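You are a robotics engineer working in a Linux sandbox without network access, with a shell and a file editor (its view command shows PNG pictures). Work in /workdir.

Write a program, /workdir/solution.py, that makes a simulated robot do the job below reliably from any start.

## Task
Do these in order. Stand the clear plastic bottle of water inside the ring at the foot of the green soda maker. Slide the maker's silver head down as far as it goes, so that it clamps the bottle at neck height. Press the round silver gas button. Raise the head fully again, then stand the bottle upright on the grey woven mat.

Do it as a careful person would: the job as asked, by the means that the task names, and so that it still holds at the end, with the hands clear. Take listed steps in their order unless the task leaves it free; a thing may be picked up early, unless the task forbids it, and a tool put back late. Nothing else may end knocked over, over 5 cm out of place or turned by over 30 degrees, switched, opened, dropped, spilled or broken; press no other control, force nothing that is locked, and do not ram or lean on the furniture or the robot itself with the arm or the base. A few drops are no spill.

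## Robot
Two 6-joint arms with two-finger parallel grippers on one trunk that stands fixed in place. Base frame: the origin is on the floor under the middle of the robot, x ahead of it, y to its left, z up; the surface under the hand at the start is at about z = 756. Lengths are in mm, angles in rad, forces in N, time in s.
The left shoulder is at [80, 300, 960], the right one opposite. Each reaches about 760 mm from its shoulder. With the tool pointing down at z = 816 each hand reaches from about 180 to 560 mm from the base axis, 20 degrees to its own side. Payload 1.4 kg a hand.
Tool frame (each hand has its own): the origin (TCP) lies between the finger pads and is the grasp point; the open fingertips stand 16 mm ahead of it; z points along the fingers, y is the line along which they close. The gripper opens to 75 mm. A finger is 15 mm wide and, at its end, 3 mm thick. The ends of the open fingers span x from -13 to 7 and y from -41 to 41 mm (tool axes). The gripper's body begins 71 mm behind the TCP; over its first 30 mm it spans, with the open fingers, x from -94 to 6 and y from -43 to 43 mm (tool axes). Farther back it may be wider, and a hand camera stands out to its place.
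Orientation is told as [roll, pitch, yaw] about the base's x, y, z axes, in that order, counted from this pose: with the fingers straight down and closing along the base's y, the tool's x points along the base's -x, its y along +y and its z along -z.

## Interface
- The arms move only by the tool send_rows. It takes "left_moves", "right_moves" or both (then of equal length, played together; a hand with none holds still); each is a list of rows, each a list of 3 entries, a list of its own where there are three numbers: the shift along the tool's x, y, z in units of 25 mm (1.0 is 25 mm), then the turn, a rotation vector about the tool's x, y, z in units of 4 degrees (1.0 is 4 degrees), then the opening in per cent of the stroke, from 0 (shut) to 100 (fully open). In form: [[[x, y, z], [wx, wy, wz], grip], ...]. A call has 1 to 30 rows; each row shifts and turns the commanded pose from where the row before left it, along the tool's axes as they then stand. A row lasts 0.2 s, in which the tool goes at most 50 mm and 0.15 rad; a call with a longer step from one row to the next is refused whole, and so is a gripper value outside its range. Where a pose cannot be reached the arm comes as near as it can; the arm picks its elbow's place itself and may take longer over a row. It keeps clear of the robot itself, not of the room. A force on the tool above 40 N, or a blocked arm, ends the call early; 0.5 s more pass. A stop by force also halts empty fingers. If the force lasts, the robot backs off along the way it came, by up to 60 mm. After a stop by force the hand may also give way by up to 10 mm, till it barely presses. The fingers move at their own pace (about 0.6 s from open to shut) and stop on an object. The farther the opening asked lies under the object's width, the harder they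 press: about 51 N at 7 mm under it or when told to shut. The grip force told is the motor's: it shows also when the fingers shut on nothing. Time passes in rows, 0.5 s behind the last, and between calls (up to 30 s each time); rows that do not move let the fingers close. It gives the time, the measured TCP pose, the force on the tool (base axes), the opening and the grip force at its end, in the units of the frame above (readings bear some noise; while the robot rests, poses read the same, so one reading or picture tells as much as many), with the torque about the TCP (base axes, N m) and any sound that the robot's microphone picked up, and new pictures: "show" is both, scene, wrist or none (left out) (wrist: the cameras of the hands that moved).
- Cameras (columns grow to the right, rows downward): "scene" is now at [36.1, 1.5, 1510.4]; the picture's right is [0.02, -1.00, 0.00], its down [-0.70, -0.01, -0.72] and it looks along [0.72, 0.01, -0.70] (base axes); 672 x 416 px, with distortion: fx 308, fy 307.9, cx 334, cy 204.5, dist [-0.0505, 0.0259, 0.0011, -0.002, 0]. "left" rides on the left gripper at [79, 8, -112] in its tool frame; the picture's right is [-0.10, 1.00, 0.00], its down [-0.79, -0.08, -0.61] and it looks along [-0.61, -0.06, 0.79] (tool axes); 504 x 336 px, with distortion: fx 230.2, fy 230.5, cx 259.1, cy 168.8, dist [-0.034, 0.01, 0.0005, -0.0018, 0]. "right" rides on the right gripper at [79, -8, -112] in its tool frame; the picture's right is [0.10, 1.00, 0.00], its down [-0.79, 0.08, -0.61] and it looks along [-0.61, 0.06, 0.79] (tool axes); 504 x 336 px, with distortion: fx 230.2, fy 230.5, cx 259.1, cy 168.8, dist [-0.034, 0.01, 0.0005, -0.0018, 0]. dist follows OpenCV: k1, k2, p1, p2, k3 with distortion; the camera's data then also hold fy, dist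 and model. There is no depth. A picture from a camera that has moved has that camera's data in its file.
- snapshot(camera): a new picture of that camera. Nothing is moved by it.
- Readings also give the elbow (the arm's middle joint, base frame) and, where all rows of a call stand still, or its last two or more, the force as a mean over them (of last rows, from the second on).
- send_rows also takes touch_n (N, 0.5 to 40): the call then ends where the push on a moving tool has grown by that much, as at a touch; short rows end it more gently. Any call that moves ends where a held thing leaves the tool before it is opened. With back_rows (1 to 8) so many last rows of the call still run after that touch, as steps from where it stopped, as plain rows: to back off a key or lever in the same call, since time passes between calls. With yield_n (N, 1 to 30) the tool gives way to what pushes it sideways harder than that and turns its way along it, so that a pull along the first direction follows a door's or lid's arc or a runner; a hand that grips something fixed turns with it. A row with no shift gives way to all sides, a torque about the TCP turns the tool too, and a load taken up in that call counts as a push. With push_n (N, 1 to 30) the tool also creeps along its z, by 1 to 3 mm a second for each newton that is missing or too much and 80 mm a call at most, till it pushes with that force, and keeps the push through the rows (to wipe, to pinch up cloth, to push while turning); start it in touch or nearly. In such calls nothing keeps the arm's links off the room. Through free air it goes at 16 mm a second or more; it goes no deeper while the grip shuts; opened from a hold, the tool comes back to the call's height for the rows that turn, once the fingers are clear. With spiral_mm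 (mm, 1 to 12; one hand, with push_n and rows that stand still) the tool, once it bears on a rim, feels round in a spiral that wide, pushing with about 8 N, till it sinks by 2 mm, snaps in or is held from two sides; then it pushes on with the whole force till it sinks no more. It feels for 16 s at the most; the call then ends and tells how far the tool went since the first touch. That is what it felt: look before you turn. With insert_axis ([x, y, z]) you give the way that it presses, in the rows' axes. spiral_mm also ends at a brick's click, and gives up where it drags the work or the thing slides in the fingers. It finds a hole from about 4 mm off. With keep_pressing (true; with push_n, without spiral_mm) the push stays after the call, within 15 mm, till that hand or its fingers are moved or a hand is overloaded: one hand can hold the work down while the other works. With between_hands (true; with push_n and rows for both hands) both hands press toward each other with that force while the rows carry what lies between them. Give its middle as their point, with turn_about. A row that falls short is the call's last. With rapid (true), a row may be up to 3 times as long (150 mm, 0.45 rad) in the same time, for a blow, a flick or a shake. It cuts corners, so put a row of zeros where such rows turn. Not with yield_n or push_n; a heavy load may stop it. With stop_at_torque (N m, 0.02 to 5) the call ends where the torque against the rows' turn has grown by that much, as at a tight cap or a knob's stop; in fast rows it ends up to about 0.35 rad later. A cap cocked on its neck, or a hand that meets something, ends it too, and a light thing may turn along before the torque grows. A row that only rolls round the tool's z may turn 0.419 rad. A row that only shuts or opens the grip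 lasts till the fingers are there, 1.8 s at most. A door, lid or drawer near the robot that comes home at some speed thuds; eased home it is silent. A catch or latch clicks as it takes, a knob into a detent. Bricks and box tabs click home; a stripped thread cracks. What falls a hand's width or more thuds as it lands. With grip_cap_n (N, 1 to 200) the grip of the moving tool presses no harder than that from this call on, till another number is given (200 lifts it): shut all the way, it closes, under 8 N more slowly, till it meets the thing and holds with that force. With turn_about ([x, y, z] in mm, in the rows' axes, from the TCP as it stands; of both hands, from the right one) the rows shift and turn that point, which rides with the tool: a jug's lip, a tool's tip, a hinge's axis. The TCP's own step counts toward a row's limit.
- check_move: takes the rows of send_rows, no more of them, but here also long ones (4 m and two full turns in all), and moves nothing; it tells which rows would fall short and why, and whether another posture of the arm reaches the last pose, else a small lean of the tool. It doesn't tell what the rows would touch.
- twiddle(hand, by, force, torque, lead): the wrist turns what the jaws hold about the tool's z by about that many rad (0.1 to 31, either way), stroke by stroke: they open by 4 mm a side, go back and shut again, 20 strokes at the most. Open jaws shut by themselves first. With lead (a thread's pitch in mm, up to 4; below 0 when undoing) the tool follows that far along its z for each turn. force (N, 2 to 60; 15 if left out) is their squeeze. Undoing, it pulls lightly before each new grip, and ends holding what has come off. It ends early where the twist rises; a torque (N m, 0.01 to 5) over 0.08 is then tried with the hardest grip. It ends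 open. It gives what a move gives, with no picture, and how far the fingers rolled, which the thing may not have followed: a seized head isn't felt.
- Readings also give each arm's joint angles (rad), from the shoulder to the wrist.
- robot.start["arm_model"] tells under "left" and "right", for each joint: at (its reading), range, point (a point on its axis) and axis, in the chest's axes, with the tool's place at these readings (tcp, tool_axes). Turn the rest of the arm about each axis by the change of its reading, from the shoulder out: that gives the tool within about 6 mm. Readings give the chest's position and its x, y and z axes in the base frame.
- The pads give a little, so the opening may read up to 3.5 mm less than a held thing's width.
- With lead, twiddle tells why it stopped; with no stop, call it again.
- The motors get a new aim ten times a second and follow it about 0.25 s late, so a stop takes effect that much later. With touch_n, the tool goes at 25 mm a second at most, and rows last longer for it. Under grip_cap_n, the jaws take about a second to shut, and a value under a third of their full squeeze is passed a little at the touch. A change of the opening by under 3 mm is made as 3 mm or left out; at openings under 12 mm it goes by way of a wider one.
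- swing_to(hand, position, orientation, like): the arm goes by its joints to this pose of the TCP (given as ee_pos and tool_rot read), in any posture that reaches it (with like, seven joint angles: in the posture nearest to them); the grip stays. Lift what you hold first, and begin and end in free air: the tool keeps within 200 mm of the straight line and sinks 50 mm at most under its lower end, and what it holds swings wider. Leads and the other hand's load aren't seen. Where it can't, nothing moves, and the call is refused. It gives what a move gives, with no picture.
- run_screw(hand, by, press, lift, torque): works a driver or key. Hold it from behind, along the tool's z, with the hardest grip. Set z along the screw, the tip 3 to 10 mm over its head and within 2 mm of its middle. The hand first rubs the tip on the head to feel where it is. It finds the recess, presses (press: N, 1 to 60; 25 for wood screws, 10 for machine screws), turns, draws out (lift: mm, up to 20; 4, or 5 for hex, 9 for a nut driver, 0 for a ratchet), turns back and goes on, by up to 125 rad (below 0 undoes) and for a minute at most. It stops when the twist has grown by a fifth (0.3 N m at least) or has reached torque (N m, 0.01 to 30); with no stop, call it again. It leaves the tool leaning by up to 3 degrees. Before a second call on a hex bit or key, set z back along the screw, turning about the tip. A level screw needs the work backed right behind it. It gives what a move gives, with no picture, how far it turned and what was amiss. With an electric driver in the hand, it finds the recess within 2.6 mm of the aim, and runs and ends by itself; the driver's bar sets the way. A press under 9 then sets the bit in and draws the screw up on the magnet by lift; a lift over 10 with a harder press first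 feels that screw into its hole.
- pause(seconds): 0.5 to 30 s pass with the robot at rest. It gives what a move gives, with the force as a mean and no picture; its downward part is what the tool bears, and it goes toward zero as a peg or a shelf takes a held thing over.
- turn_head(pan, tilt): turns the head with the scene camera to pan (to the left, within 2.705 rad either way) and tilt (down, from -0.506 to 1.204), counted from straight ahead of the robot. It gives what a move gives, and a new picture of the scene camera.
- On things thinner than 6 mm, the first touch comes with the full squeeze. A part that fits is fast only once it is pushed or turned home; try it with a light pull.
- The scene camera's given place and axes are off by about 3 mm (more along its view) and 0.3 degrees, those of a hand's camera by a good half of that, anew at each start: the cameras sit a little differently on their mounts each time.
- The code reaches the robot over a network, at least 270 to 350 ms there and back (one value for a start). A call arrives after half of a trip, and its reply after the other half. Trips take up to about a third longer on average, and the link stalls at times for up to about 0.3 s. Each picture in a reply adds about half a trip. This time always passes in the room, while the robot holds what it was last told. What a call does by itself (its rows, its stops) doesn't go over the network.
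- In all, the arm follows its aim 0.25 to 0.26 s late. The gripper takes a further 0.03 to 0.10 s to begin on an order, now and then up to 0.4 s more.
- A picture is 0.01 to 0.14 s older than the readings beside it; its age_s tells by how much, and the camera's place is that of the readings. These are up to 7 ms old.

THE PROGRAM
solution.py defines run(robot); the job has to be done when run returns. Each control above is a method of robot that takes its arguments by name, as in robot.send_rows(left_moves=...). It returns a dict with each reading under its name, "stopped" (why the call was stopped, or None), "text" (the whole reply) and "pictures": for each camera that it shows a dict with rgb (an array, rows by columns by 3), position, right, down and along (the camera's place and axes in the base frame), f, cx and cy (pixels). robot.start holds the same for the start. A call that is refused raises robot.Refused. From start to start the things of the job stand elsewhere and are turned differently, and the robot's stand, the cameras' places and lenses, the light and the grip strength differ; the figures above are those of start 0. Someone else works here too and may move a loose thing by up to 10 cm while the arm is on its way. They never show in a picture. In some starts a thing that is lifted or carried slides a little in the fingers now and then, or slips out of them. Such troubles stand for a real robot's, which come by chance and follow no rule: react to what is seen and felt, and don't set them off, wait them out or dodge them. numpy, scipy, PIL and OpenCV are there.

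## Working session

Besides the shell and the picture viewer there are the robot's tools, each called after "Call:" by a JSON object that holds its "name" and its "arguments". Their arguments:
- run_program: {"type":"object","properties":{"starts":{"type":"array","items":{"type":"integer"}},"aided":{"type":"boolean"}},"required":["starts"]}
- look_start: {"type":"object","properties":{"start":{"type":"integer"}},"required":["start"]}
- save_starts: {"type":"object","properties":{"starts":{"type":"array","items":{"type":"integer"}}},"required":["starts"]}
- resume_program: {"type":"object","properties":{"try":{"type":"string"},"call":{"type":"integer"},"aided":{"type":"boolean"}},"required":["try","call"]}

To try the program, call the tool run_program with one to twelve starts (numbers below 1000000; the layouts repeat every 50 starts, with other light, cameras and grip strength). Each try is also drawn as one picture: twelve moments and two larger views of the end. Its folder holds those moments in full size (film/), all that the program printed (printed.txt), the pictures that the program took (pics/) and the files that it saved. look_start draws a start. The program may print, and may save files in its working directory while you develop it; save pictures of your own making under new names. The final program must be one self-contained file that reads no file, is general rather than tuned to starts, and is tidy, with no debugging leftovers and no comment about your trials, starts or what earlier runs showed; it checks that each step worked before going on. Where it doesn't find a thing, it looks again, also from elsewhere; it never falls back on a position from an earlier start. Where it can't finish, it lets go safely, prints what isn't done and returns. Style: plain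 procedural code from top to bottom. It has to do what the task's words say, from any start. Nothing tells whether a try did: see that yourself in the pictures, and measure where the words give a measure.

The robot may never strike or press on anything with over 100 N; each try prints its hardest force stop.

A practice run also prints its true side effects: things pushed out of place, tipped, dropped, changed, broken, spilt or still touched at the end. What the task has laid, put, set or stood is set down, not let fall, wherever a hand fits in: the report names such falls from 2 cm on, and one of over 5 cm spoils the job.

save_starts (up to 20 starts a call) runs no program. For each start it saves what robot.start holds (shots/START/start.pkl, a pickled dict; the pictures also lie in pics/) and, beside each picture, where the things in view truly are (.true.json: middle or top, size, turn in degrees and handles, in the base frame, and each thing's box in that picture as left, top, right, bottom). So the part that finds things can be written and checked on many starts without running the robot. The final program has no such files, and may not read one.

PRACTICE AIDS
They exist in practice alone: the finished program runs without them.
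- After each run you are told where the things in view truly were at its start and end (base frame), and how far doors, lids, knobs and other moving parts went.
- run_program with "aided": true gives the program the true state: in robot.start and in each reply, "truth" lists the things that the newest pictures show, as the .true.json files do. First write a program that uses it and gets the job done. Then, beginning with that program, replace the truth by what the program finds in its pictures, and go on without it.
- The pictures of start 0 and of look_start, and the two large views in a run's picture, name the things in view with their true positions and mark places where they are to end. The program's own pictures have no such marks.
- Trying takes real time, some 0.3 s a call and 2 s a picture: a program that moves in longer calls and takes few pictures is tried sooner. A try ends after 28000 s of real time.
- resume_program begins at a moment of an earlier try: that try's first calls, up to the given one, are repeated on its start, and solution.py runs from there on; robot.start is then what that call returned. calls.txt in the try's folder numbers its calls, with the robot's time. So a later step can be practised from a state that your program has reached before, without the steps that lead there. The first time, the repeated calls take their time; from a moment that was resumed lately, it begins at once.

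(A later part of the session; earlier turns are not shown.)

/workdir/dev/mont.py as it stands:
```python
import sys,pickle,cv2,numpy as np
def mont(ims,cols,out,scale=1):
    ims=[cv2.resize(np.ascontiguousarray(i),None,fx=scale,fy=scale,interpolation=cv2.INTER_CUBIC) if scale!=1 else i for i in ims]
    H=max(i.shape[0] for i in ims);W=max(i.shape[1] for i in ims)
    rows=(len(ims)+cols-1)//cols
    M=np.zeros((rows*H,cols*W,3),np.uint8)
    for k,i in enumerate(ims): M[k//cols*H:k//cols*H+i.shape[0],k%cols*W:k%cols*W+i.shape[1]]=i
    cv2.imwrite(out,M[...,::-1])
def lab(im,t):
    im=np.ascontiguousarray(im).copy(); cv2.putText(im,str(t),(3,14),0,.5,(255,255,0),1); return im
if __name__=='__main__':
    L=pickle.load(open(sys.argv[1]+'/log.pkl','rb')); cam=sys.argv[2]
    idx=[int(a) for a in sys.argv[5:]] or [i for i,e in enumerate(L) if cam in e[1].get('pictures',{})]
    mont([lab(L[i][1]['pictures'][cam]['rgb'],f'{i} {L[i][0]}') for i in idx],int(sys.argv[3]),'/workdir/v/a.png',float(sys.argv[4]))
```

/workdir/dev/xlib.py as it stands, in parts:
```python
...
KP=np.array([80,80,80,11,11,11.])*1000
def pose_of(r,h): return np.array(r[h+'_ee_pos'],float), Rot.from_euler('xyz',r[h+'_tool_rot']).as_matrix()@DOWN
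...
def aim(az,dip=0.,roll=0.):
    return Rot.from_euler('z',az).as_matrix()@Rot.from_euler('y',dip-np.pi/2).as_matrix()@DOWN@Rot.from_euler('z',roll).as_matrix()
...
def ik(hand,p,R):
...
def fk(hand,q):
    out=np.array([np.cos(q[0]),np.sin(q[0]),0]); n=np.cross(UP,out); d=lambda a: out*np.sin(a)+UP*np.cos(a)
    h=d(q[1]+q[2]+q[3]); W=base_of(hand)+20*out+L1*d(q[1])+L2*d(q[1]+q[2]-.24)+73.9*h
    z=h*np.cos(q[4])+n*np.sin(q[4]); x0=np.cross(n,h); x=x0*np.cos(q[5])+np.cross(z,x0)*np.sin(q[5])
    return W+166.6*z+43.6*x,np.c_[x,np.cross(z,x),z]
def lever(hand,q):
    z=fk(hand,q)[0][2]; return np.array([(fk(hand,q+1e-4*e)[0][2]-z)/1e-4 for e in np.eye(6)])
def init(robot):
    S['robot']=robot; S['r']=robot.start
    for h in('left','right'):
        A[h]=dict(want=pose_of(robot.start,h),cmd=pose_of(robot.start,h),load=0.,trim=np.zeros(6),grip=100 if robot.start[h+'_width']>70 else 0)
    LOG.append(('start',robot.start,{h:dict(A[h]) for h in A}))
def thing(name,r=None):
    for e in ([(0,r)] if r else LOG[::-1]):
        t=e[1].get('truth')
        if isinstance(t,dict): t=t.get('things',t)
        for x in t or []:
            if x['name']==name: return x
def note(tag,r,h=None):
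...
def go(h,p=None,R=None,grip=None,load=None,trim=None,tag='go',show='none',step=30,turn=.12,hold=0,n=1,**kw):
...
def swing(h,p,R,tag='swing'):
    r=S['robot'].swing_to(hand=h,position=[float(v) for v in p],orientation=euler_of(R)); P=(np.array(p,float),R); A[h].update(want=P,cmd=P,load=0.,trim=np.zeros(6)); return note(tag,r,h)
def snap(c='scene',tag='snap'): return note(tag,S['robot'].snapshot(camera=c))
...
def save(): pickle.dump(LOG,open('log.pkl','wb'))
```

```bash
cd /workdir; cat > dev/errs.py <<'E'
import sys,pickle; sys.path.insert(0,'/workdir/dev')
from xlib import *
L=pickle.load(open(sys.argv[1]+'/log.pkl','rb')); h=sys.argv[2]
for i in range(int(sys.argv[3]),min(len(L),int(sys.argv[4]))):
    t,r,a=L[i]; a=a[h]
    if h+'_ee_pos' not in r: continue
    p,R=pose_of(r,h); hd=[x['now'] for x in r.get('truth',[]) if x['name']=='soda maker head']
    print(i,t,r['time_s'],hd,p,a['cmd'][0]-p,np.degrees(ik(h,*a['cmd'])-ik(h,p,R)),r[h+'_ft_force'],r.get(h+'_mean force'),(r['stopped'] or '')[:18])
E
python3 dev/errs.py runs/010_start0 right 2 23;  python3 - <<'E'
import sys; sys.path.insert(0,'dev')
from mont import *
L=pickle.load(open('runs/010_start0/log.pkl','rb'))
P=lambda i,c='scene':L[i][1]['pictures'][c]['rgb']
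I=[i for i in range(8,15) if 'right' in L[i][1].get('pictures',{})]
ims=[lab(P(i)[40:250,220:460],i) for i in I]+[lab(np.rot90(P(i,'right'),-1)[60:440],i) for i in I]
ims=[cv2.resize(i,(500,480),interpolation=cv2.INTER_CUBIC) for i in ims]
mont(ims,2,'v/a.png',1)
E
```

```text
2 swing 150.0 [58.0] [ 431.4 -150.7 1149.2] [-1.4  0.7  0.8] [-0.  -0.4  0.4 -0.5  0.4 -0.1] [3.4, -0.7, 2.2] None 
3 go 152.3 [58.0] [ 518.5  -51.9 1077.8] [3.5 1.9 2.2] [-0.1  0.7 -1.1  0.   0.3  0.3] [-4.3, -2.1, -0.9] None 
4 go 153.8 [58.0] [ 521.2  -50.4 1073.6] [ 0.8  0.4 -7.6] [-0.1  0.7  0.4 -0.5  0.2  0.2] [0.5, -0.9, 1.6] None 
5 push 161.1 [58.0] [ 527.8  -47.1 1066.3] [-119.2  -59.7 -213.6] [-0.   7.9  7.4 33.9 -0.7  0.1] [1.0, 1.4, 0.7] None stopped in row 28 
6 swing 162.6 [58.0] [ 523.9  -49.4 1108.8] [-1.9 -0.6 11.2] [ 0.  -1.  -0.3 -0.  -0.1  0.2] [1.6, -0.6, -4.5] None 
7 go 164.3 [58.0] [ 458.1 -144.  1095.1] [-1.8 -0.4  2.4] [ 0.  -0.7  0.6 -0.7  0.  -0.2] [3.8, 1.1, 3.0] None 
8 go 168.2 [58.0] [ 464.2 -137.4 1041.2] [-0.1 -0.9 -3.7] [-0.   0.2  0.4  0.  -0.3  0.3] [-0.3, 0.4, 2.0] None 
9 settle 169.7 [58.0] [ 464.9 -138.2 1039.1] [-0.9 -0.8 -4.6] [-0.1  0.2  0.5  0.1 -0.1  0.3] [0.7, -0.1, 1.6] None 
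10 settle 171.3 [58.0] [ 464.4 -138.2 1037.2] [-1.  -0.8 -3.9] [-0.1  0.2  0.5  0.  -0.   0.2] [0.8, 0.0, 0.0] None 
11 go 172.3 [58.0] [ 464.4 -138.2 1037.1] [-1.  -0.8 -3.8] [-0.1  0.1  0.5  0.1 -0.   0.1] [0.8, 0.6, 0.6] [1.26, 0.49, 0.42] 
12 go 175.6 [58.0] [ 540.1  -78.2 1036.1] [ 2.4  0.6 -3.5] [ 0.1  0.5 -0.4  0.5 -0.3 -0.4] [-2.7, -0.7, 1.6] None 
13 settle 177.1 [58.0] [ 543.1  -77.6 1037.1] [ 1.6  1.2 -3.4] [ 0.2  0.5 -0.3  0.2 -0.3 -0.5] [-3.6, -1.7, 0.7] None 
14 go 178.2 [58.0] [ 543.1  -77.5 1037.2] [ 1.6  1.1 -3.5] [ 0.2  0.5 -0.3  0.2 -0.3 -0.5] [-4.2, -2.7, 0.8] [-3.62, -1.62, 0.75] 
15 go 180.3 [58.0] [ 544.8  -77.  1036.8] [-0.   0.6  8.9] [ 0.2 -1.  -0.3  0.3 -0.5 -0.5] [1.1, -0.3, -2.1] None 
16 raise 182.1 [58.0] [ 544.7  -77.5 1048.8] [-0.   0.9  6.4] [ 0.1 -0.1 -0.3 -0.9 -0.1  0.1] [-0.9, 0.2, 0.3] None 
17 raise 183.8 [58.0] [ 545.2  -77.3 1051. ] [-1.8  0.2 34.6] [ 0.1 -1.9 -1.3 -2.4  0.   0.6] [-0.1, -0.8, -4.4] None 
18 raise 185.5 [58.0] [ 546.2  -77.6 1052.1] [-5.  -0.1 54.1] [ 0.1 -2.7 -1.7 -5.1 -0.   1.1] [0.9, -0.9, -9.2] None 
19 raise 187.2 [58.0] [ 546.   -77.4 1052.9] [-7.7 -1.2 72.5] [ 0.1 -3.2 -2.3 -7.8 -0.1  1.6] [1.6, 1.1, -8.5] None 
20 raise 188.9 [57.9] [ 546.1  -77.5 1053.9] [-11.7  -2.2  90.3] [  0.1  -3.8  -2.8 -10.1  -0.    2.1] [1.4, 0.3, -10.9] None 
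21 raise 191.2 [57.9] [ 546.4  -77.3 1042.1] [-16.8  -3.6 120.9] [  0.   -4.8  -3.7 -14.4   0.1   3.3] [-1.1, 0.5, 0.3] None stopped in row 3 (
22 go 192.7 [57.9] [ 546.3  -77.2 1047.4] [ 0.1 -0.1 -5.3] [-0.   0.1  0.   1.2  0.  -0. ] [-0.6, 0.2, -0.7] [-0.03, -0.23, -0.4] 
```

View /workdir/v/a.png

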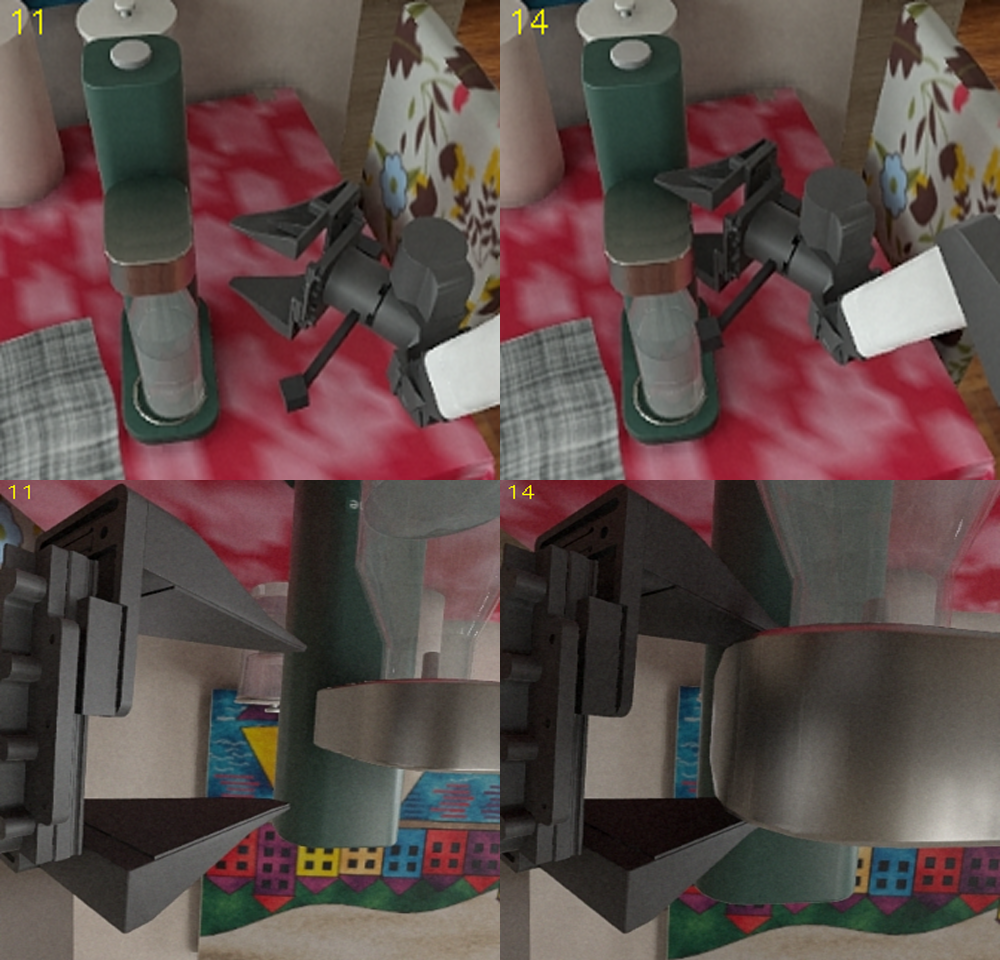

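```bash
cd /workdir; tail -1 runs/010_start0/calls.txt; cat >> dev/xlib.py <<'E'
def pulse(h,peak,tag='pulse',show='scene',rate=1.5,hold=3,**kw):
    a=A[h]; q=ik(h,*a['want']); lv=lever(h,q)/KP; n=int(np.ceil(abs(peak-a['load'])/rate)); m=int(np.ceil(abs(peak-a['load'])/4))
    rows=[]; cp,cR=a['cmd']
    for ld in [*np.linspace(a['load'],peak,n+1)[1:],*[peak]*hold,*np.linspace(peak,a['load'],m+1)[1:]]:
        np_,nR=fk(h,q+lv*ld+a['trim'])
        rows.append([(cR.T@(np_-cp)/25).tolist(),(Rot.from_matrix(cR.T@nR).as_rotvec()/rad(4)).tolist(),a['grip']]); cp,cR=np_,nR
    r=S['robot'].send_rows(**{h+'_moves':rows},show=show,**kw); note(f'{tag}{peak}',r,h); return r
E
cat > dev/x7.py <<'E'
def run(robot):
    init(robot)
    try:
        h='right'; snap()
        s=thing('soda maker bottle seat'); seat=np.array(s['top']); yaw=rad(s['yaw']+90)
        az=yaw+rad(45); R=aim(az,rad(-3),rad(90)); z=aim(az)[:,2]; l=-aim(az)[:,1]
        P=seat+44*l+4*z; P[2]=1040
        swing(h,P,R)
        go(h,P+[0,0,10+57+15],step=10,hold=1,show='scene')
        for k in range(2,24,2):
            r=pulse(h,k)
            if r['stopped'] or thing('soda maker bottle seat')['top'][2]>790 or abs(thing('soda maker bottle seat')['top'][1]-seat[1])>10: break
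    finally: save()
E
cat dev/xlib.py dev/x7.py > solution.py
```

```text
95 192.7 s send_rows
```

Call:
{"name": "resume_program", "arguments": {"try": "runs/010_start0", "call": 95, "aided": true}}

```text
start 0: the program ran to its end; ended at 242 s after 14 calls; force stops 0; side effects: soda head is still touched; picture: runs/011_start0/film.png
truly, at the start (base frame, mm): soda bottle middle [468.0, -289.0, 869.0], turned 89.0 degrees; soda maker bottle seat top [512.0, -70.0, 777.0], turned -90.0 degrees; soda maker head middle [525.0, -70.0, 1084.0], slid to 0.8 (shut 0.0, open 58.0); soda maker gas button middle [630.0, -70.0, 1151.0], slid to -0.0 (shut 0.0, open 3.0); woven table mat middle [505.0, 260.0, 758.0], its own corners [[665.0, 502.0, 758.0], [334.0, 488.0, 760.0], [351.0, 27.0, 758.0], [682.0, 41.0, 759.0]], 100% lying open; soda maker middle [565.0, -70.0, 952.0], turned -90.0 degrees
truly, at the end (base frame, mm): soda bottle middle [514.0, -55.0, 890.0], turned 87.0 degrees; soda maker bottle seat top [516.0, -51.0, 777.0], turned -97.0 degrees; soda maker head middle [529.0, -52.0, 1084.0], slid to 0.0 (shut 0.0, open 58.0); soda maker gas button middle [633.0, -66.0, 1151.0], slid to -0.0 (shut 0.0, open 3.0); woven table mat middle [505.0, 260.0, 758.0], its own corners [[665.0, 502.0, 758.0], [334.0, 488.0, 760.0], [351.0, 27.0, 758.0], [682.0, 41.0, 759.0]], 100% lying open; soda maker middle [569.0, -58.0, 952.0], turned -97.0 degrees
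truly, parts that move: soda maker head slides from 0 (shut) to 58 (open) mm: 0.8 at the start, 0 to 58 on the way, 0 at the end; soda maker gas button slides from 0 (shut) to 3 (open) mm: -0 at the start, -0 to -0 on the way, -0 at the end
  -0.7  3.5] ld=0.0 F=[3.9, 1.3, -10.5] w=75.0   
       bottle ([515.0, -55.0, 890.0], 0, [777.0, 1003.0]) head 57.8 seat ([517.0, -50.0, 777.0], -97.0) btn -0.0
5 pulse4 t=202 p=[ 551.   -80.2 1048.5] dp=[  3.8   2.  -73.5] dR=[11.  -0.6  3.3] ld=0.0 F=[-1.9, 1.4, -9.4] w=75.0   
       bottle ([515.0, -55.0, 890.0], 0, [777.0, 1003.0]) head 57.7 seat ([517.0, -50.0, 777.0], -97.0) btn -0.0
6 pulse6 t=205 p=[ 551.   -80.5 1048.7] dp=[  3.8   1.7 -73.3] dR=[11.1 -0.9  3.1] ld=0.0 F=[4.8, 2.1, -7.8] w=75.0   
       bottle ([515.0, -55.0, 890.0], 0, [777.0, 1003.0]) head 57.6 seat ([517.0, -51.0, 777.0], -97.0) btn -0.0
7 pulse8 t=209 p=[ 551.2  -82.  1048.9] dp=[  4.    0.2 -73.1] dR=[11.1 -1.   3. ] ld=0.0 F=[6.7, 2.1, -9.2] w=75.0   
       bottle ([515.0, -56.0, 890.0], 0, [777.0, 1003.0]) head 57.5 seat ([517.0, -52.0, 777.0], -97.0) btn -0.0
8 pulse10 t=212 p=[ 550.9  -81.6 1048.9] dp=[  3.7   0.6 -73.1] dR=[11.2 -0.9  2.9] ld=0.0 F=[0.8, 1.4, -7.2] w=75.0   
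       bottle ([515.0, -57.0, 890.0], 0, [777.0, 1003.0]) head 57.1 seat ([517.0, -53.0, 777.0], -97.0) btn -0.0
9 pulse12 t=216 p=[ 550.1  -83.6 1065.7] dp=[  2.9  -1.4 -56.3] dR=[ 8.6 -0.7  1.8] ld=0.0 F=[0.4, 1.0, -6.4] w=75.0   
       bottle ([516.0, -59.0, 890.0], 0, [777.0, 1003.0]) head 41.7 seat ([517.0, -54.0, 777.0], -96.0) btn -0.0
10 pulse14 t=221 p=[ 549.9  -84.2 1082.4] dp=[  2.7  -2.  -39.6] dR=[ 6.  -0.   1.4] ld=0.0 F=[2.2, 0.9, -5.3] w=75.0   
       bottle ([515.0, -59.0, 890.0], 0, [777.0, 1003.0]) head 25.9 seat ([517.0, -55.0, 777.0], -96.0) btn -0.0
11 pulse16 t=225 p=[ 548.5  -81.8 1099.3] dp=[  1.3   0.4 -22.7] dR=[3.4 0.3 0.8] ld=0.0 F=[2.9, 0.7, -1.7] w=75.0   
       bottle ([515.0, -58.0, 890.0], 0, [777.0, 1003.0]) head 9.2 seat ([517.0, -53.0, 777.0], -96.0) btn -0.0
12 pulse18 t=230 p=[ 547.1  -81.1 1108.3] dp=[ -0.1   1.1 -13.7] dR=[1.8 0.5 0.3] ld=0.0 F=[-4.1, -1.1, -2.4] w=75.0  ['heard: click'] 
       bottle ([515.0, -57.0, 890.0], 0, [777.0, 1003.0]) head 0.0 seat ([517.0, -53.0, 777.0], -97.0) btn -0.0
13 pulse20 t=236 p=[ 547.1  -80.4 1108.1] dp=[ -0.1   1.8 -13.9] dR=[1.9 0.5 0.3] ld=0.0 F=[-0.4, -0.4, -3.0] w=75.0   
       bottle ([514.0, -56.0, 890.0], 0, [777.0, 1003.0]) head 0.0 seat ([516.0, -52.0, 777.0], -97.0) btn -0.0
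14 pulse22 t=242 p=[ 547.4  -80.5 1107.9] dp=[  0.2   1.7 -14.1] dR=[2.  0.4 0.4] ld=0.0 F=[0.6, -0.1, 1.1] w=75.0   
       bottle ([514.0, -55.0, 890.0], 0, [777.0, 1003.0]) head 0.0 seat ([516.0, -51.0, 777.0], -97.0) btn -0.0
```

```bash
cd /workdir; ls; ls dev runs; cat dev/xlib.py
```

```text
dev
pics
runs
shots
solution.py
start0
v
dev:
errs.py
fit1.pkl
geo.py
kin.py
mont.py
t1.py
t2.py
t3.py
t4.py
t5.py
t6.py
tab.py
x1.py
x2.py
x3.py
x4.py
x5.py
x6.py
x7.py
xlib.py

runs:
002_start1
005_start0
006_start0
007_start0
008_start0
009_start0
010_start0
011_start0
import numpy as np, cv2, pickle, warnings
from scipy.spatial.transform import Rotation as Rot
np.set_printoptions(precision=1,suppress=True,linewidth=200)
UP=np.array([0,0,1.]); DOWN=np.diag([-1.,1,-1]); rad=np.radians
LOG=[]; S={}; A={}
KP=np.array([80,80,80,11,11,11.])*1000
def pose_of(r,h): return np.array(r[h+'_ee_pos'],float), Rot.from_euler('xyz',r[h+'_tool_rot']).as_matrix()@DOWN
def euler_of(R):
    with warnings.catch_warnings():
        warnings.simplefilter('ignore')
        return Rot.from_matrix(R@DOWN).as_euler('xyz').tolist()
def aim(az,dip=0.,roll=0.):
    return Rot.from_euler('z',az).as_matrix()@Rot.from_euler('y',dip-np.pi/2).as_matrix()@DOWN@Rot.from_euler('z',roll).as_matrix()
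L1,L2=264.,252.3
def base_of(h): return np.array([60,300. if h=='left' else -300.,960])
def ik(hand,p,R):
    base=base_of(hand); x,y,z=R.T
    W=p-166.6*z-43.6*x
    d=W-base; a=np.arctan2(d[1],d[0]); out=np.array([np.cos(a),np.sin(a),0]); n=np.cross(UP,out)
    h=z-n*(z@n); h/=np.linalg.norm(h)
    yaw=np.arcsin(np.clip(z@n,-1,1)); x0=np.cross(n,h)
    roll=np.arctan2(np.cross(x0,x)@z,x0@x)
    J4=W-73.9*h
    r=(J4-base)@out-20; zz=J4[2]-960; D=np.hypot(r,zz)
    j2=np.arctan2(r,zz)-np.arccos(np.clip((L1**2+D*D-L2**2)/(2*L1*D),-1,1))
    j3=np.pi-np.arccos(np.clip((L1**2+L2**2-D*D)/(2*L1*L2),-1,1))+0.240
    j4=np.arctan2(h@out,h[2])-j2-j3; j4=(j4+np.pi)%(2*np.pi)-np.pi
    return np.array([a,j2,j3,j4,yaw,roll])
def fk(hand,q):
    out=np.array([np.cos(q[0]),np.sin(q[0]),0]); n=np.cross(UP,out); d=lambda a: out*np.sin(a)+UP*np.cos(a)
    h=d(q[1]+q[2]+q[3]); W=base_of(hand)+20*out+L1*d(q[1])+L2*d(q[1]+q[2]-.24)+73.9*h
    z=h*np.cos(q[4])+n*np.sin(q[4]); x0=np.cross(n,h); x=x0*np.cos(q[5])+np.cross(z,x0)*np.sin(q[5])
    return W+166.6*z+43.6*x,np.c_[x,np.cross(z,x),z]
def lever(hand,q):
    z=fk(hand,q)[0][2]; return np.array([(fk(hand,q+1e-4*e)[0][2]-z)/1e-4 for e in np.eye(6)])
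def init(robot):
    S['robot']=robot; S['r']=robot.start
    for h in('left','right'):
        A[h]=dict(want=pose_of(robot.start,h),cmd=pose_of(robot.start,h),load=0.,trim=np.zeros(6),grip=100 if robot.start[h+'_width']>70 else 0)
    LOG.append(('start',robot.start,{h:dict(A[h]) for h in A}))
def thing(name,r=None):
    for e in ([(0,r)] if r else LOG[::-1]):
        t=e[1].get('truth')
        if isinstance(t,dict): t=t.get('things',t)
        for x in t or []:
            if x['name']==name: return x
def note(tag,r,h=None):
    if 'left_ee_pos' in r or 'right_ee_pos' in r: S['r']={**S['r'],**r}
    LOG.append((tag,r,{k:dict(A[k]) for k in A}))
    if h:
        p,R=pose_of(r,h); wp,wR=A[h]['want']
        snd=[l for l in r['text'].split('\n') if 'sound' in l or 'heard' in l]
        print(f"{len(LOG)-1} {tag:6s} t={r['time_s']:.0f} p={p} dp={p-wp} dR={np.degrees(Rot.from_matrix(wR.T@R).as_rotvec())} ld={A[h]['load']:.1f} F={r[h+'_ft_force']} w={r[h+'_width']}",(r['stopped'] or '')[:60],snd or '',r.get(h+'_mean force',''))
    if r.get('pictures') and r.get('truth'):
        t=thing('soda bottle',r); hd=thing('soda maker head',r); m=thing('soda maker bottle seat',r); b=thing('soda maker gas button',r)
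        print('       bottle',t and (t['centre'],t['tilt'],t['foot_top_z']),'head',hd and hd['now'],'seat',m and (m['top'],m['yaw']),'btn',b and b['now'])
    return r
def go(h,p=None,R=None,grip=None,load=None,trim=None,tag='go',show='none',step=30,turn=.12,hold=0,n=1,**kw):
    a=A[h]; p0,R0=a['want']; p=p0 if p is None else np.array(p,float); R=R0 if R is None else R
    load=a['load'] if load is None else load; trim=a['trim'] if trim is None else trim
    if grip is not None: a['grip']=grip
    w=Rot.from_matrix(R0.T@R).as_rotvec()
    n=max(n,int(np.ceil(max(np.linalg.norm(p-p0)/step,np.linalg.norm(w)/turn,abs(load-a['load'])/1.5))))
    rows=[]; cp,cR=a['cmd']
    for t in np.arange(1,n+1)/n:
        q=ik(h,p0+(p-p0)*t,R0@Rot.from_rotvec(w*t).as_matrix())
        np_,nR=fk(h,q+lever(h,q)*(a['load']+(load-a['load'])*t)/KP+a['trim']+(trim-a['trim'])*t)
        rows.append([(cR.T@(np_-cp)/25).tolist(),(Rot.from_matrix(cR.T@nR).as_rotvec()/rad(4)).tolist(),a['grip']]); cp,cR=np_,nR
    rows+=[[[0,0,0],[0,0,0],a['grip']]]*hold
    while len(rows)>30:
        r=S['robot'].send_rows(**{h+'_moves':rows[:30]},**kw); rows=rows[30:]
        if r['stopped']: rows=[]; break
    if rows: r=S['robot'].send_rows(**{h+'_moves':rows},show=show,**kw)
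    a.update(want=(p,R),cmd=(cp,cR),load=load,trim=trim); note(tag,r,h)
    if r['stopped']: a.update(want=pose_of(r,h),cmd=pose_of(r,h),load=0.,trim=np.zeros(6))
    return r
def settle(h,n=3,tol=1.5,gain=.8,**kw):
    a=A[h]
    for i in range(n):
        p,R=pose_of(S['r'],h)
        if np.linalg.norm(p-a['want'][0])<tol and Rot.from_matrix(R.T@a['want'][1]).magnitude()<rad(1): break
        go(h,trim=a['trim']+gain*(ik(h,*a['want'])-ik(h,p,R)),tag='settle',n=2,hold=1,**kw)
def swing(h,p,R,tag='swing'):
    r=S['robot'].swing_to(hand=h,position=[float(v) for v in p],orientation=euler_of(R)); P=(np.array(p,float),R); A[h].update(want=P,cmd=P,load=0.,trim=np.zeros(6)); return note(tag,r,h)
def snap(c='scene',tag='snap'): return note(tag,S['robot'].snapshot(camera=c))
def head(pan,tilt): return note('head',S['robot'].turn_head(pan=pan,tilt=tilt))
def lift(h,ang=0.7):
    p,R=A[h]['want']; b=base_of(h); d=p-b; d[2]=0; d/=np.linalg.norm(d); sh=b+20*d; n=np.cross(d,UP)
    for a in (ang/2,ang):
        Q=Rot.from_rotvec(n*a).as_matrix(); go(h,sh+Q@(p-sh),Q@R,tag='lift')
def save(): pickle.dump(LOG,open('log.pkl','wb'))
def pulse(h,peak,tag='pulse',show='scene',rate=1.5,hold=3,**kw):
    a=A[h]; q=ik(h,*a['want']); lv=lever(h,q)/KP; n=int(np.ceil(abs(peak-a['load'])/rate)); m=int(np.ceil(abs(peak-a['load'])/4))
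    rows=[]; cp,cR=a['cmd']
    for ld in [*np.linspace(a['load'],peak,n+1)[1:],*[peak]*hold,*np.linspace(peak,a['load'],m+1)[1:]]:
        np_,nR=fk(h,q+lv*ld+a['trim'])
        rows.append([(cR.T@(np_-cp)/25).tolist(),(Rot.from_matrix(cR.T@nR).as_rotvec()/rad(4)).tolist(),a['grip']]); cp,cR=np_,nR
    r=S['robot'].send_rows(**{h+'_moves':rows},show=show,**kw); note(f'{tag}{peak}',r,h); return r
```

```bash
cd /workdir; cat dev/geo.py; cat dev/kin.py; cat dev/tab.py; cat dev/mont.py
```

```text
from kin import *
from scipy.optimize import least_squares
from scipy.ndimage import map_coordinates, gaussian_filter
def rrect(cx,hl,hw,r,n=9,m=6):
    pts=[]
    C=[(hl-r,hw-r),(-hl+r,hw-r),(-hl+r,-hw+r),(hl-r,-hw+r)]
    for k in range(4):
        a=np.linspace(k*np.pi/2,(k+1)*np.pi/2,n); arc=np.array(C[k])+r*np.c_[np.cos(a),np.sin(a)]
        nxt=np.array(C[(k+1)%4])+r*np.array([np.cos(a[-1]),np.sin(a[-1])])
        pts+= [arc, arc[-1]+(nxt-arc[-1])*np.linspace(0,1,m+2)[1:-1,None]]
    return np.vstack(pts)+[cx,0]
def circ(cx,r,n=48): a=np.linspace(0,2*np.pi,n,endpoint=False); return np.c_[cx+r*np.cos(a),r*np.sin(a)]
def place(o,z,m):
    c,s=np.cos(m[3]),np.sin(m[3]); return np.c_[m[0]+c*o[:,0]-s*o[:,1],m[1]+s*o[:,0]+c*o[:,1],np.full(len(o),m[2]+z)]
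def draw(im,c,P,sc,org,col=(255,255,0),closed=True):
    uv=(project(c,P)-org+.5)*sc-.5
    cv2.polylines(im,[np.round(uv*16).astype(np.int32)],closed,col,1,cv2.LINE_AA,4)
def crop(c,x0,y0,x1,y1,sc):
    return cv2.resize(np.ascontiguousarray(c['rgb'][y0:y1,x0:x1]),None,fx=sc,fy=sc,interpolation=cv2.INTER_CUBIC)
def moved(c,d,about=None):
    Q=Rot.from_rotvec(d[3:]).as_matrix(); e=dict(c); about=c['position'] if about is None else about
    e['position']=about+Q@(c['position']-about)+d[:3]
    for k in('right','down','along'): e[k]=Q@c[k]
    return e
D0=dict(bc=53,bl=115,bw=65,br=40,bh=20,cc=118,cl=45,cw=50,cr=30,ct=370,hc=13,hl=58,hw=45,hr=30,h0=284,h1=330,tr=21,tt=377,nl=20)
def solids(D,drop=0):
    return [((D['bc'],D['bl'],D['bw'],D['br']),-D['bh'],0),((D['cc'],D['cl'],D['cw'],D['cr']),0,D['ct']),((D['hc'],D['hl'],D['hw'],D['hr']),D['h0']-drop,D['h1']-drop),((D['cc'],D['tr'],D['tr'],D['tr']-.01),D['ct'],D['tt'])]
def sdf(sh,z0,z1,P):
    q=np.abs(P[...,:2]-[sh[0],0])-[sh[1]-sh[3],sh[2]-sh[3]]
    d=np.linalg.norm(np.maximum(q,0),axis=-1)+np.minimum(q.max(-1),0)-sh[3]
    return np.maximum(d,np.maximum(z0-P[...,2],P[...,2]-z1))
def edges(D,eye,drop=0,sel=None):
    """points, tangents in the maker frame; sel freezes the choice"""
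    out=[];newsel=[]
    for k,(sh,z0,z1) in enumerate(solids(D,drop)):
        o=rrect(*sh,n=7,m=8 if k<3 else 0); t=np.roll(o,-1,0)-np.roll(o,1,0); t/=np.linalg.norm(t,axis=1)[:,None]+1e-9
        n=np.c_[t[:,1],-t[:,0]]; front=((eye[:2]-o)*n).sum(1)>0
        top=~front if eye[2]>z1 else front; bot=front if eye[2]>z0 else ~front
        if k==1: bot=bot&False
        if k==2 : top=top|(front&(eye[2]>z1)); bot=bot|front
        if sel: top,bot=sel[k]
        newsel.append((top,bot))
        for z,w in ((z1,top),(z0,bot)):
            out.append(np.c_[o[w],np.full(w.sum(),z),t[w],np.zeros(w.sum()),np.full(w.sum(),k)])
        if k<3:
            f=rrect(*sh,n=40,m=0)-eye[:2]; mid=np.array([sh[0],0])-eye[:2]; a=np.arctan2(f@[-mid[1],mid[0]],f@mid)
            N=40 if k==1 else 4
            for i in (a.argmin(),a.argmax()):
                out.append(np.c_[np.tile(f[i]+eye[:2],(N,1)),np.linspace(z0,z1,N+2)[1:-1],np.tile([0,0,1,k],(N,1))])
    E=np.vstack(out); return E[:,:3],E[:,3:6],E[:,6].astype(int),newsel
def visible(D,eye,P,drop=0):
    d=eye-P; d/=np.linalg.norm(d,axis=1)[:,None]; Q=P[:,None]+d[:,None]*np.arange(4,500,6)[None,:,None]
    return np.all([sdf(*s,Q).min(1)>-1.5 for s in solids(D,drop)],0)
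def local(c,m):
    Q=Rot.from_euler('z',-m[3]).as_matrix(); e=dict(c); e['position']=Q@(c['position']-m[:3])
    for k in('right','down','along'): e[k]=Q@c[k]
    return e
def green(rgb):
    f=gaussian_filter(rgb.astype(float),(0.6,.6,0)); return (f[...,1]-f[...,0])/(f[...,1]+f[...,0]+20)
def sample(im,uv):
    if im.ndim==2: return map_coordinates(im,[uv[...,1],uv[...,0]],order=1,mode='nearest')
    return np.stack([sample(im[...,k],uv) for k in range(im.shape[2])],-1)
def seek(im,uv,n,reach):
    s=np.arange(-reach-1,reach+1.01,.25); v=sample(im,uv[:,None]+n[:,None]*s[None,:,None])
    g=np.linalg.norm(v[:,8:]-v[:,:-8],axis=-1) if v.ndim==3 else np.abs(v[:,8:]-v[:,:-8]); s=s[4:-4]
    i=(g*np.exp(-.5*(s/reach)**2)).argmax(1); return s[i],g[np.arange(len(i)),i]
PROF=np.array([(0,37),(4,40),(140,40),(160,38),(180,31),(200,22),(225,22)],float)
import numpy as np, cv2, pickle
from scipy.spatial.transform import Rotation as Rot
UP=np.array([0,0,1.])
DOWN=np.diag([-1.,1,-1])
def pose_of(r,h): return np.array(r[h+'_ee_pos'],float), Rot.from_euler('xyz',r[h+'_tool_rot']).as_matrix()@DOWN
def euler_of(R):
    import warnings
    with warnings.catch_warnings():
        warnings.simplefilter('ignore')
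        return Rot.from_matrix(R@DOWN).as_euler('xyz').tolist()
def aim(az,dip=0.,roll=0.):
    """fingers along azimuth az, dipped below the horizon by dip, rolled about themselves"""
    return Rot.from_euler('z',az).as_matrix()@Rot.from_euler('y',dip-np.pi/2).as_matrix()@DOWN@Rot.from_euler('z',roll).as_matrix()
def fk(m,q,chest=np.array([0,0,960.])):
    R=np.eye(3);t=np.zeros(3);pts=[]
    for a,p,d in zip(m['axis'],m['point'],np.array(q)-m['at']):
        a=np.array(a);p=np.array(p);pts.append(R@p+t+chest)
        Q=Rot.from_rotvec(a*d).as_matrix()
        t=t+R@(p-Q@p);R=R@Q
    return R@np.array(m['tcp'])+t+chest,R@np.array(m['tool_axes']).T,pts
def ik(hand,p,R):
    """returns q (right-arm sign convention), margin, points"""
    base=np.array([60,300. if hand=='left' else -300.,960])
    x,y,z=R.T
    W=p-166.6*z-43.6*x
    d=W-base; a=np.arctan2(d[1],d[0]); rad=np.array([np.cos(a),np.sin(a),0]); n=np.cross(UP,rad)
    h=z-n*(z@n); h/=np.linalg.norm(h)
    yaw=np.arcsin(np.clip(z@n,-1,1))
    ax5=np.cross(h,n)
    roll=np.arctan2(np.cross(-ax5,x)@z,-ax5@x)
    J4=W-73.9*h
    r=(J4-base)@rad-20; zz=J4[2]-960; D=np.hypot(r,zz)
    L1,L2=264.,252.3
    if D>L1+L2: return None,-(D-L1-L2)/100-.01,None
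    j2=np.arctan2(r,zz)-np.arccos(np.clip((L1**2+D*D-L2**2)/(2*L1*D),-1,1))
    j3=np.pi-np.arccos(np.clip((L1**2+L2**2-D*D)/(2*L1*L2),-1,1))+0.240
    j4=np.arctan2(h@rad,h[2])-j2-j3; j4=(j4+np.pi)%(2*np.pi)-np.pi
    q=np.array([a,j2,j3,j4,yaw,roll])
    lo=np.array([-2.58,-1.536,0.24,-1.536,-1.536,-2.06]);hi=np.array([2.58,2.059,3.054,1.536,1.536,2.06])
    E=base+rad*(20+L1*np.sin(j2))+UP*L1*np.cos(j2)
    return q,min((q-lo).min(),(hi-q).min()),(E,J4,W)
def project(c,P):
    P=np.asarray(P,float)-c['position']
    z=P@c['along'];x=P@c['right']/z;y=P@c['down']/z
    k1,k2,p1,p2,k3=c['dist'];r=x*x+y*y;s=1+r*(k1+r*(k2+r*k3))
    return np.stack([c['cx']+c['f']*(x*s+2*p1*x*y+p2*(r+2*x*x)),c['cy']+c['fy']*(y*s+p1*(r+2*y*y)+2*p2*x*y)],-1)
def ray(c,uv):
    K=np.array([[c['f'],0,c['cx']],[0,c['fy'],c['cy']],[0,0,1]])
    n=cv2.undistortPoints(np.asarray(uv,float).reshape(-1,1,2),K,np.asarray(c['dist'],float)).reshape(-1,2)
    return n[:,:1]*c['right']+n[:,1:]*c['down']+c['along']
def onz(c,uv,z):
    d=ray(c,uv); return c['position']+d*((z-c['position'][2])/d[:,2:])
def start(s): return pickle.load(open(f'/workdir/shots/{s}/start.pkl','rb'))
import json,pickle,numpy as np
def truth(s):
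    T={}
    for c in ['scene','left','right']:
        for t in json.load(open(f'/workdir/shots/{s}/pics/000_{c}.true.json'))['things']: T.setdefault(t['name'],t)
    return T
if __name__=='__main__':
  for s in range(30,50):
    T=truth(s)
    d=pickle.load(open(f'shots/{s}/start.pkl','rb'))
    g=lambda n,k: T.get(n,{}).get(k)
    print(s,'bot',g('soda bottle','centre'),'seat',g('soda maker bottle seat','top'),g('soda maker bottle seat','yaw'),'mat',g('woven table mat','centre'),d['head pan, tilt'], np.round(d['left_ee_pos']),np.round(d['right_ee_pos']))
  print(truth(17)['woven table mat'])
import sys,pickle,cv2,numpy as np
def mont(ims,cols,out,scale=1):
    ims=[cv2.resize(np.ascontiguousarray(i),None,fx=scale,fy=scale,interpolation=cv2.INTER_CUBIC) if scale!=1 else i for i in ims]
    H=max(i.shape[0] for i in ims);W=max(i.shape[1] for i in ims)
    rows=(len(ims)+cols-1)//cols
    M=np.zeros((rows*H,cols*W,3),np.uint8)
    for k,i in enumerate(ims): M[k//cols*H:k//cols*H+i.shape[0],k%cols*W:k%cols*W+i.shape[1]]=i
    cv2.imwrite(out,M[...,::-1])
def lab(im,t):
    im=np.ascontiguousarray(im).copy(); cv2.putText(im,str(t),(3,14),0,.5,(255,255,0),1); return im
if __name__=='__main__':
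    L=pickle.load(open(sys.argv[1]+'/log.pkl','rb')); cam=sys.argv[2]
    idx=[int(a) for a in sys.argv[5:]] or [i for i,e in enumerate(L) if cam in e[1].get('pictures',{})]
    mont([lab(L[i][1]['pictures'][cam]['rgb'],f'{i} {L[i][0]}') for i in idx],int(sys.argv[3]),'/workdir/v/a.png',float(sys.argv[4]))
```

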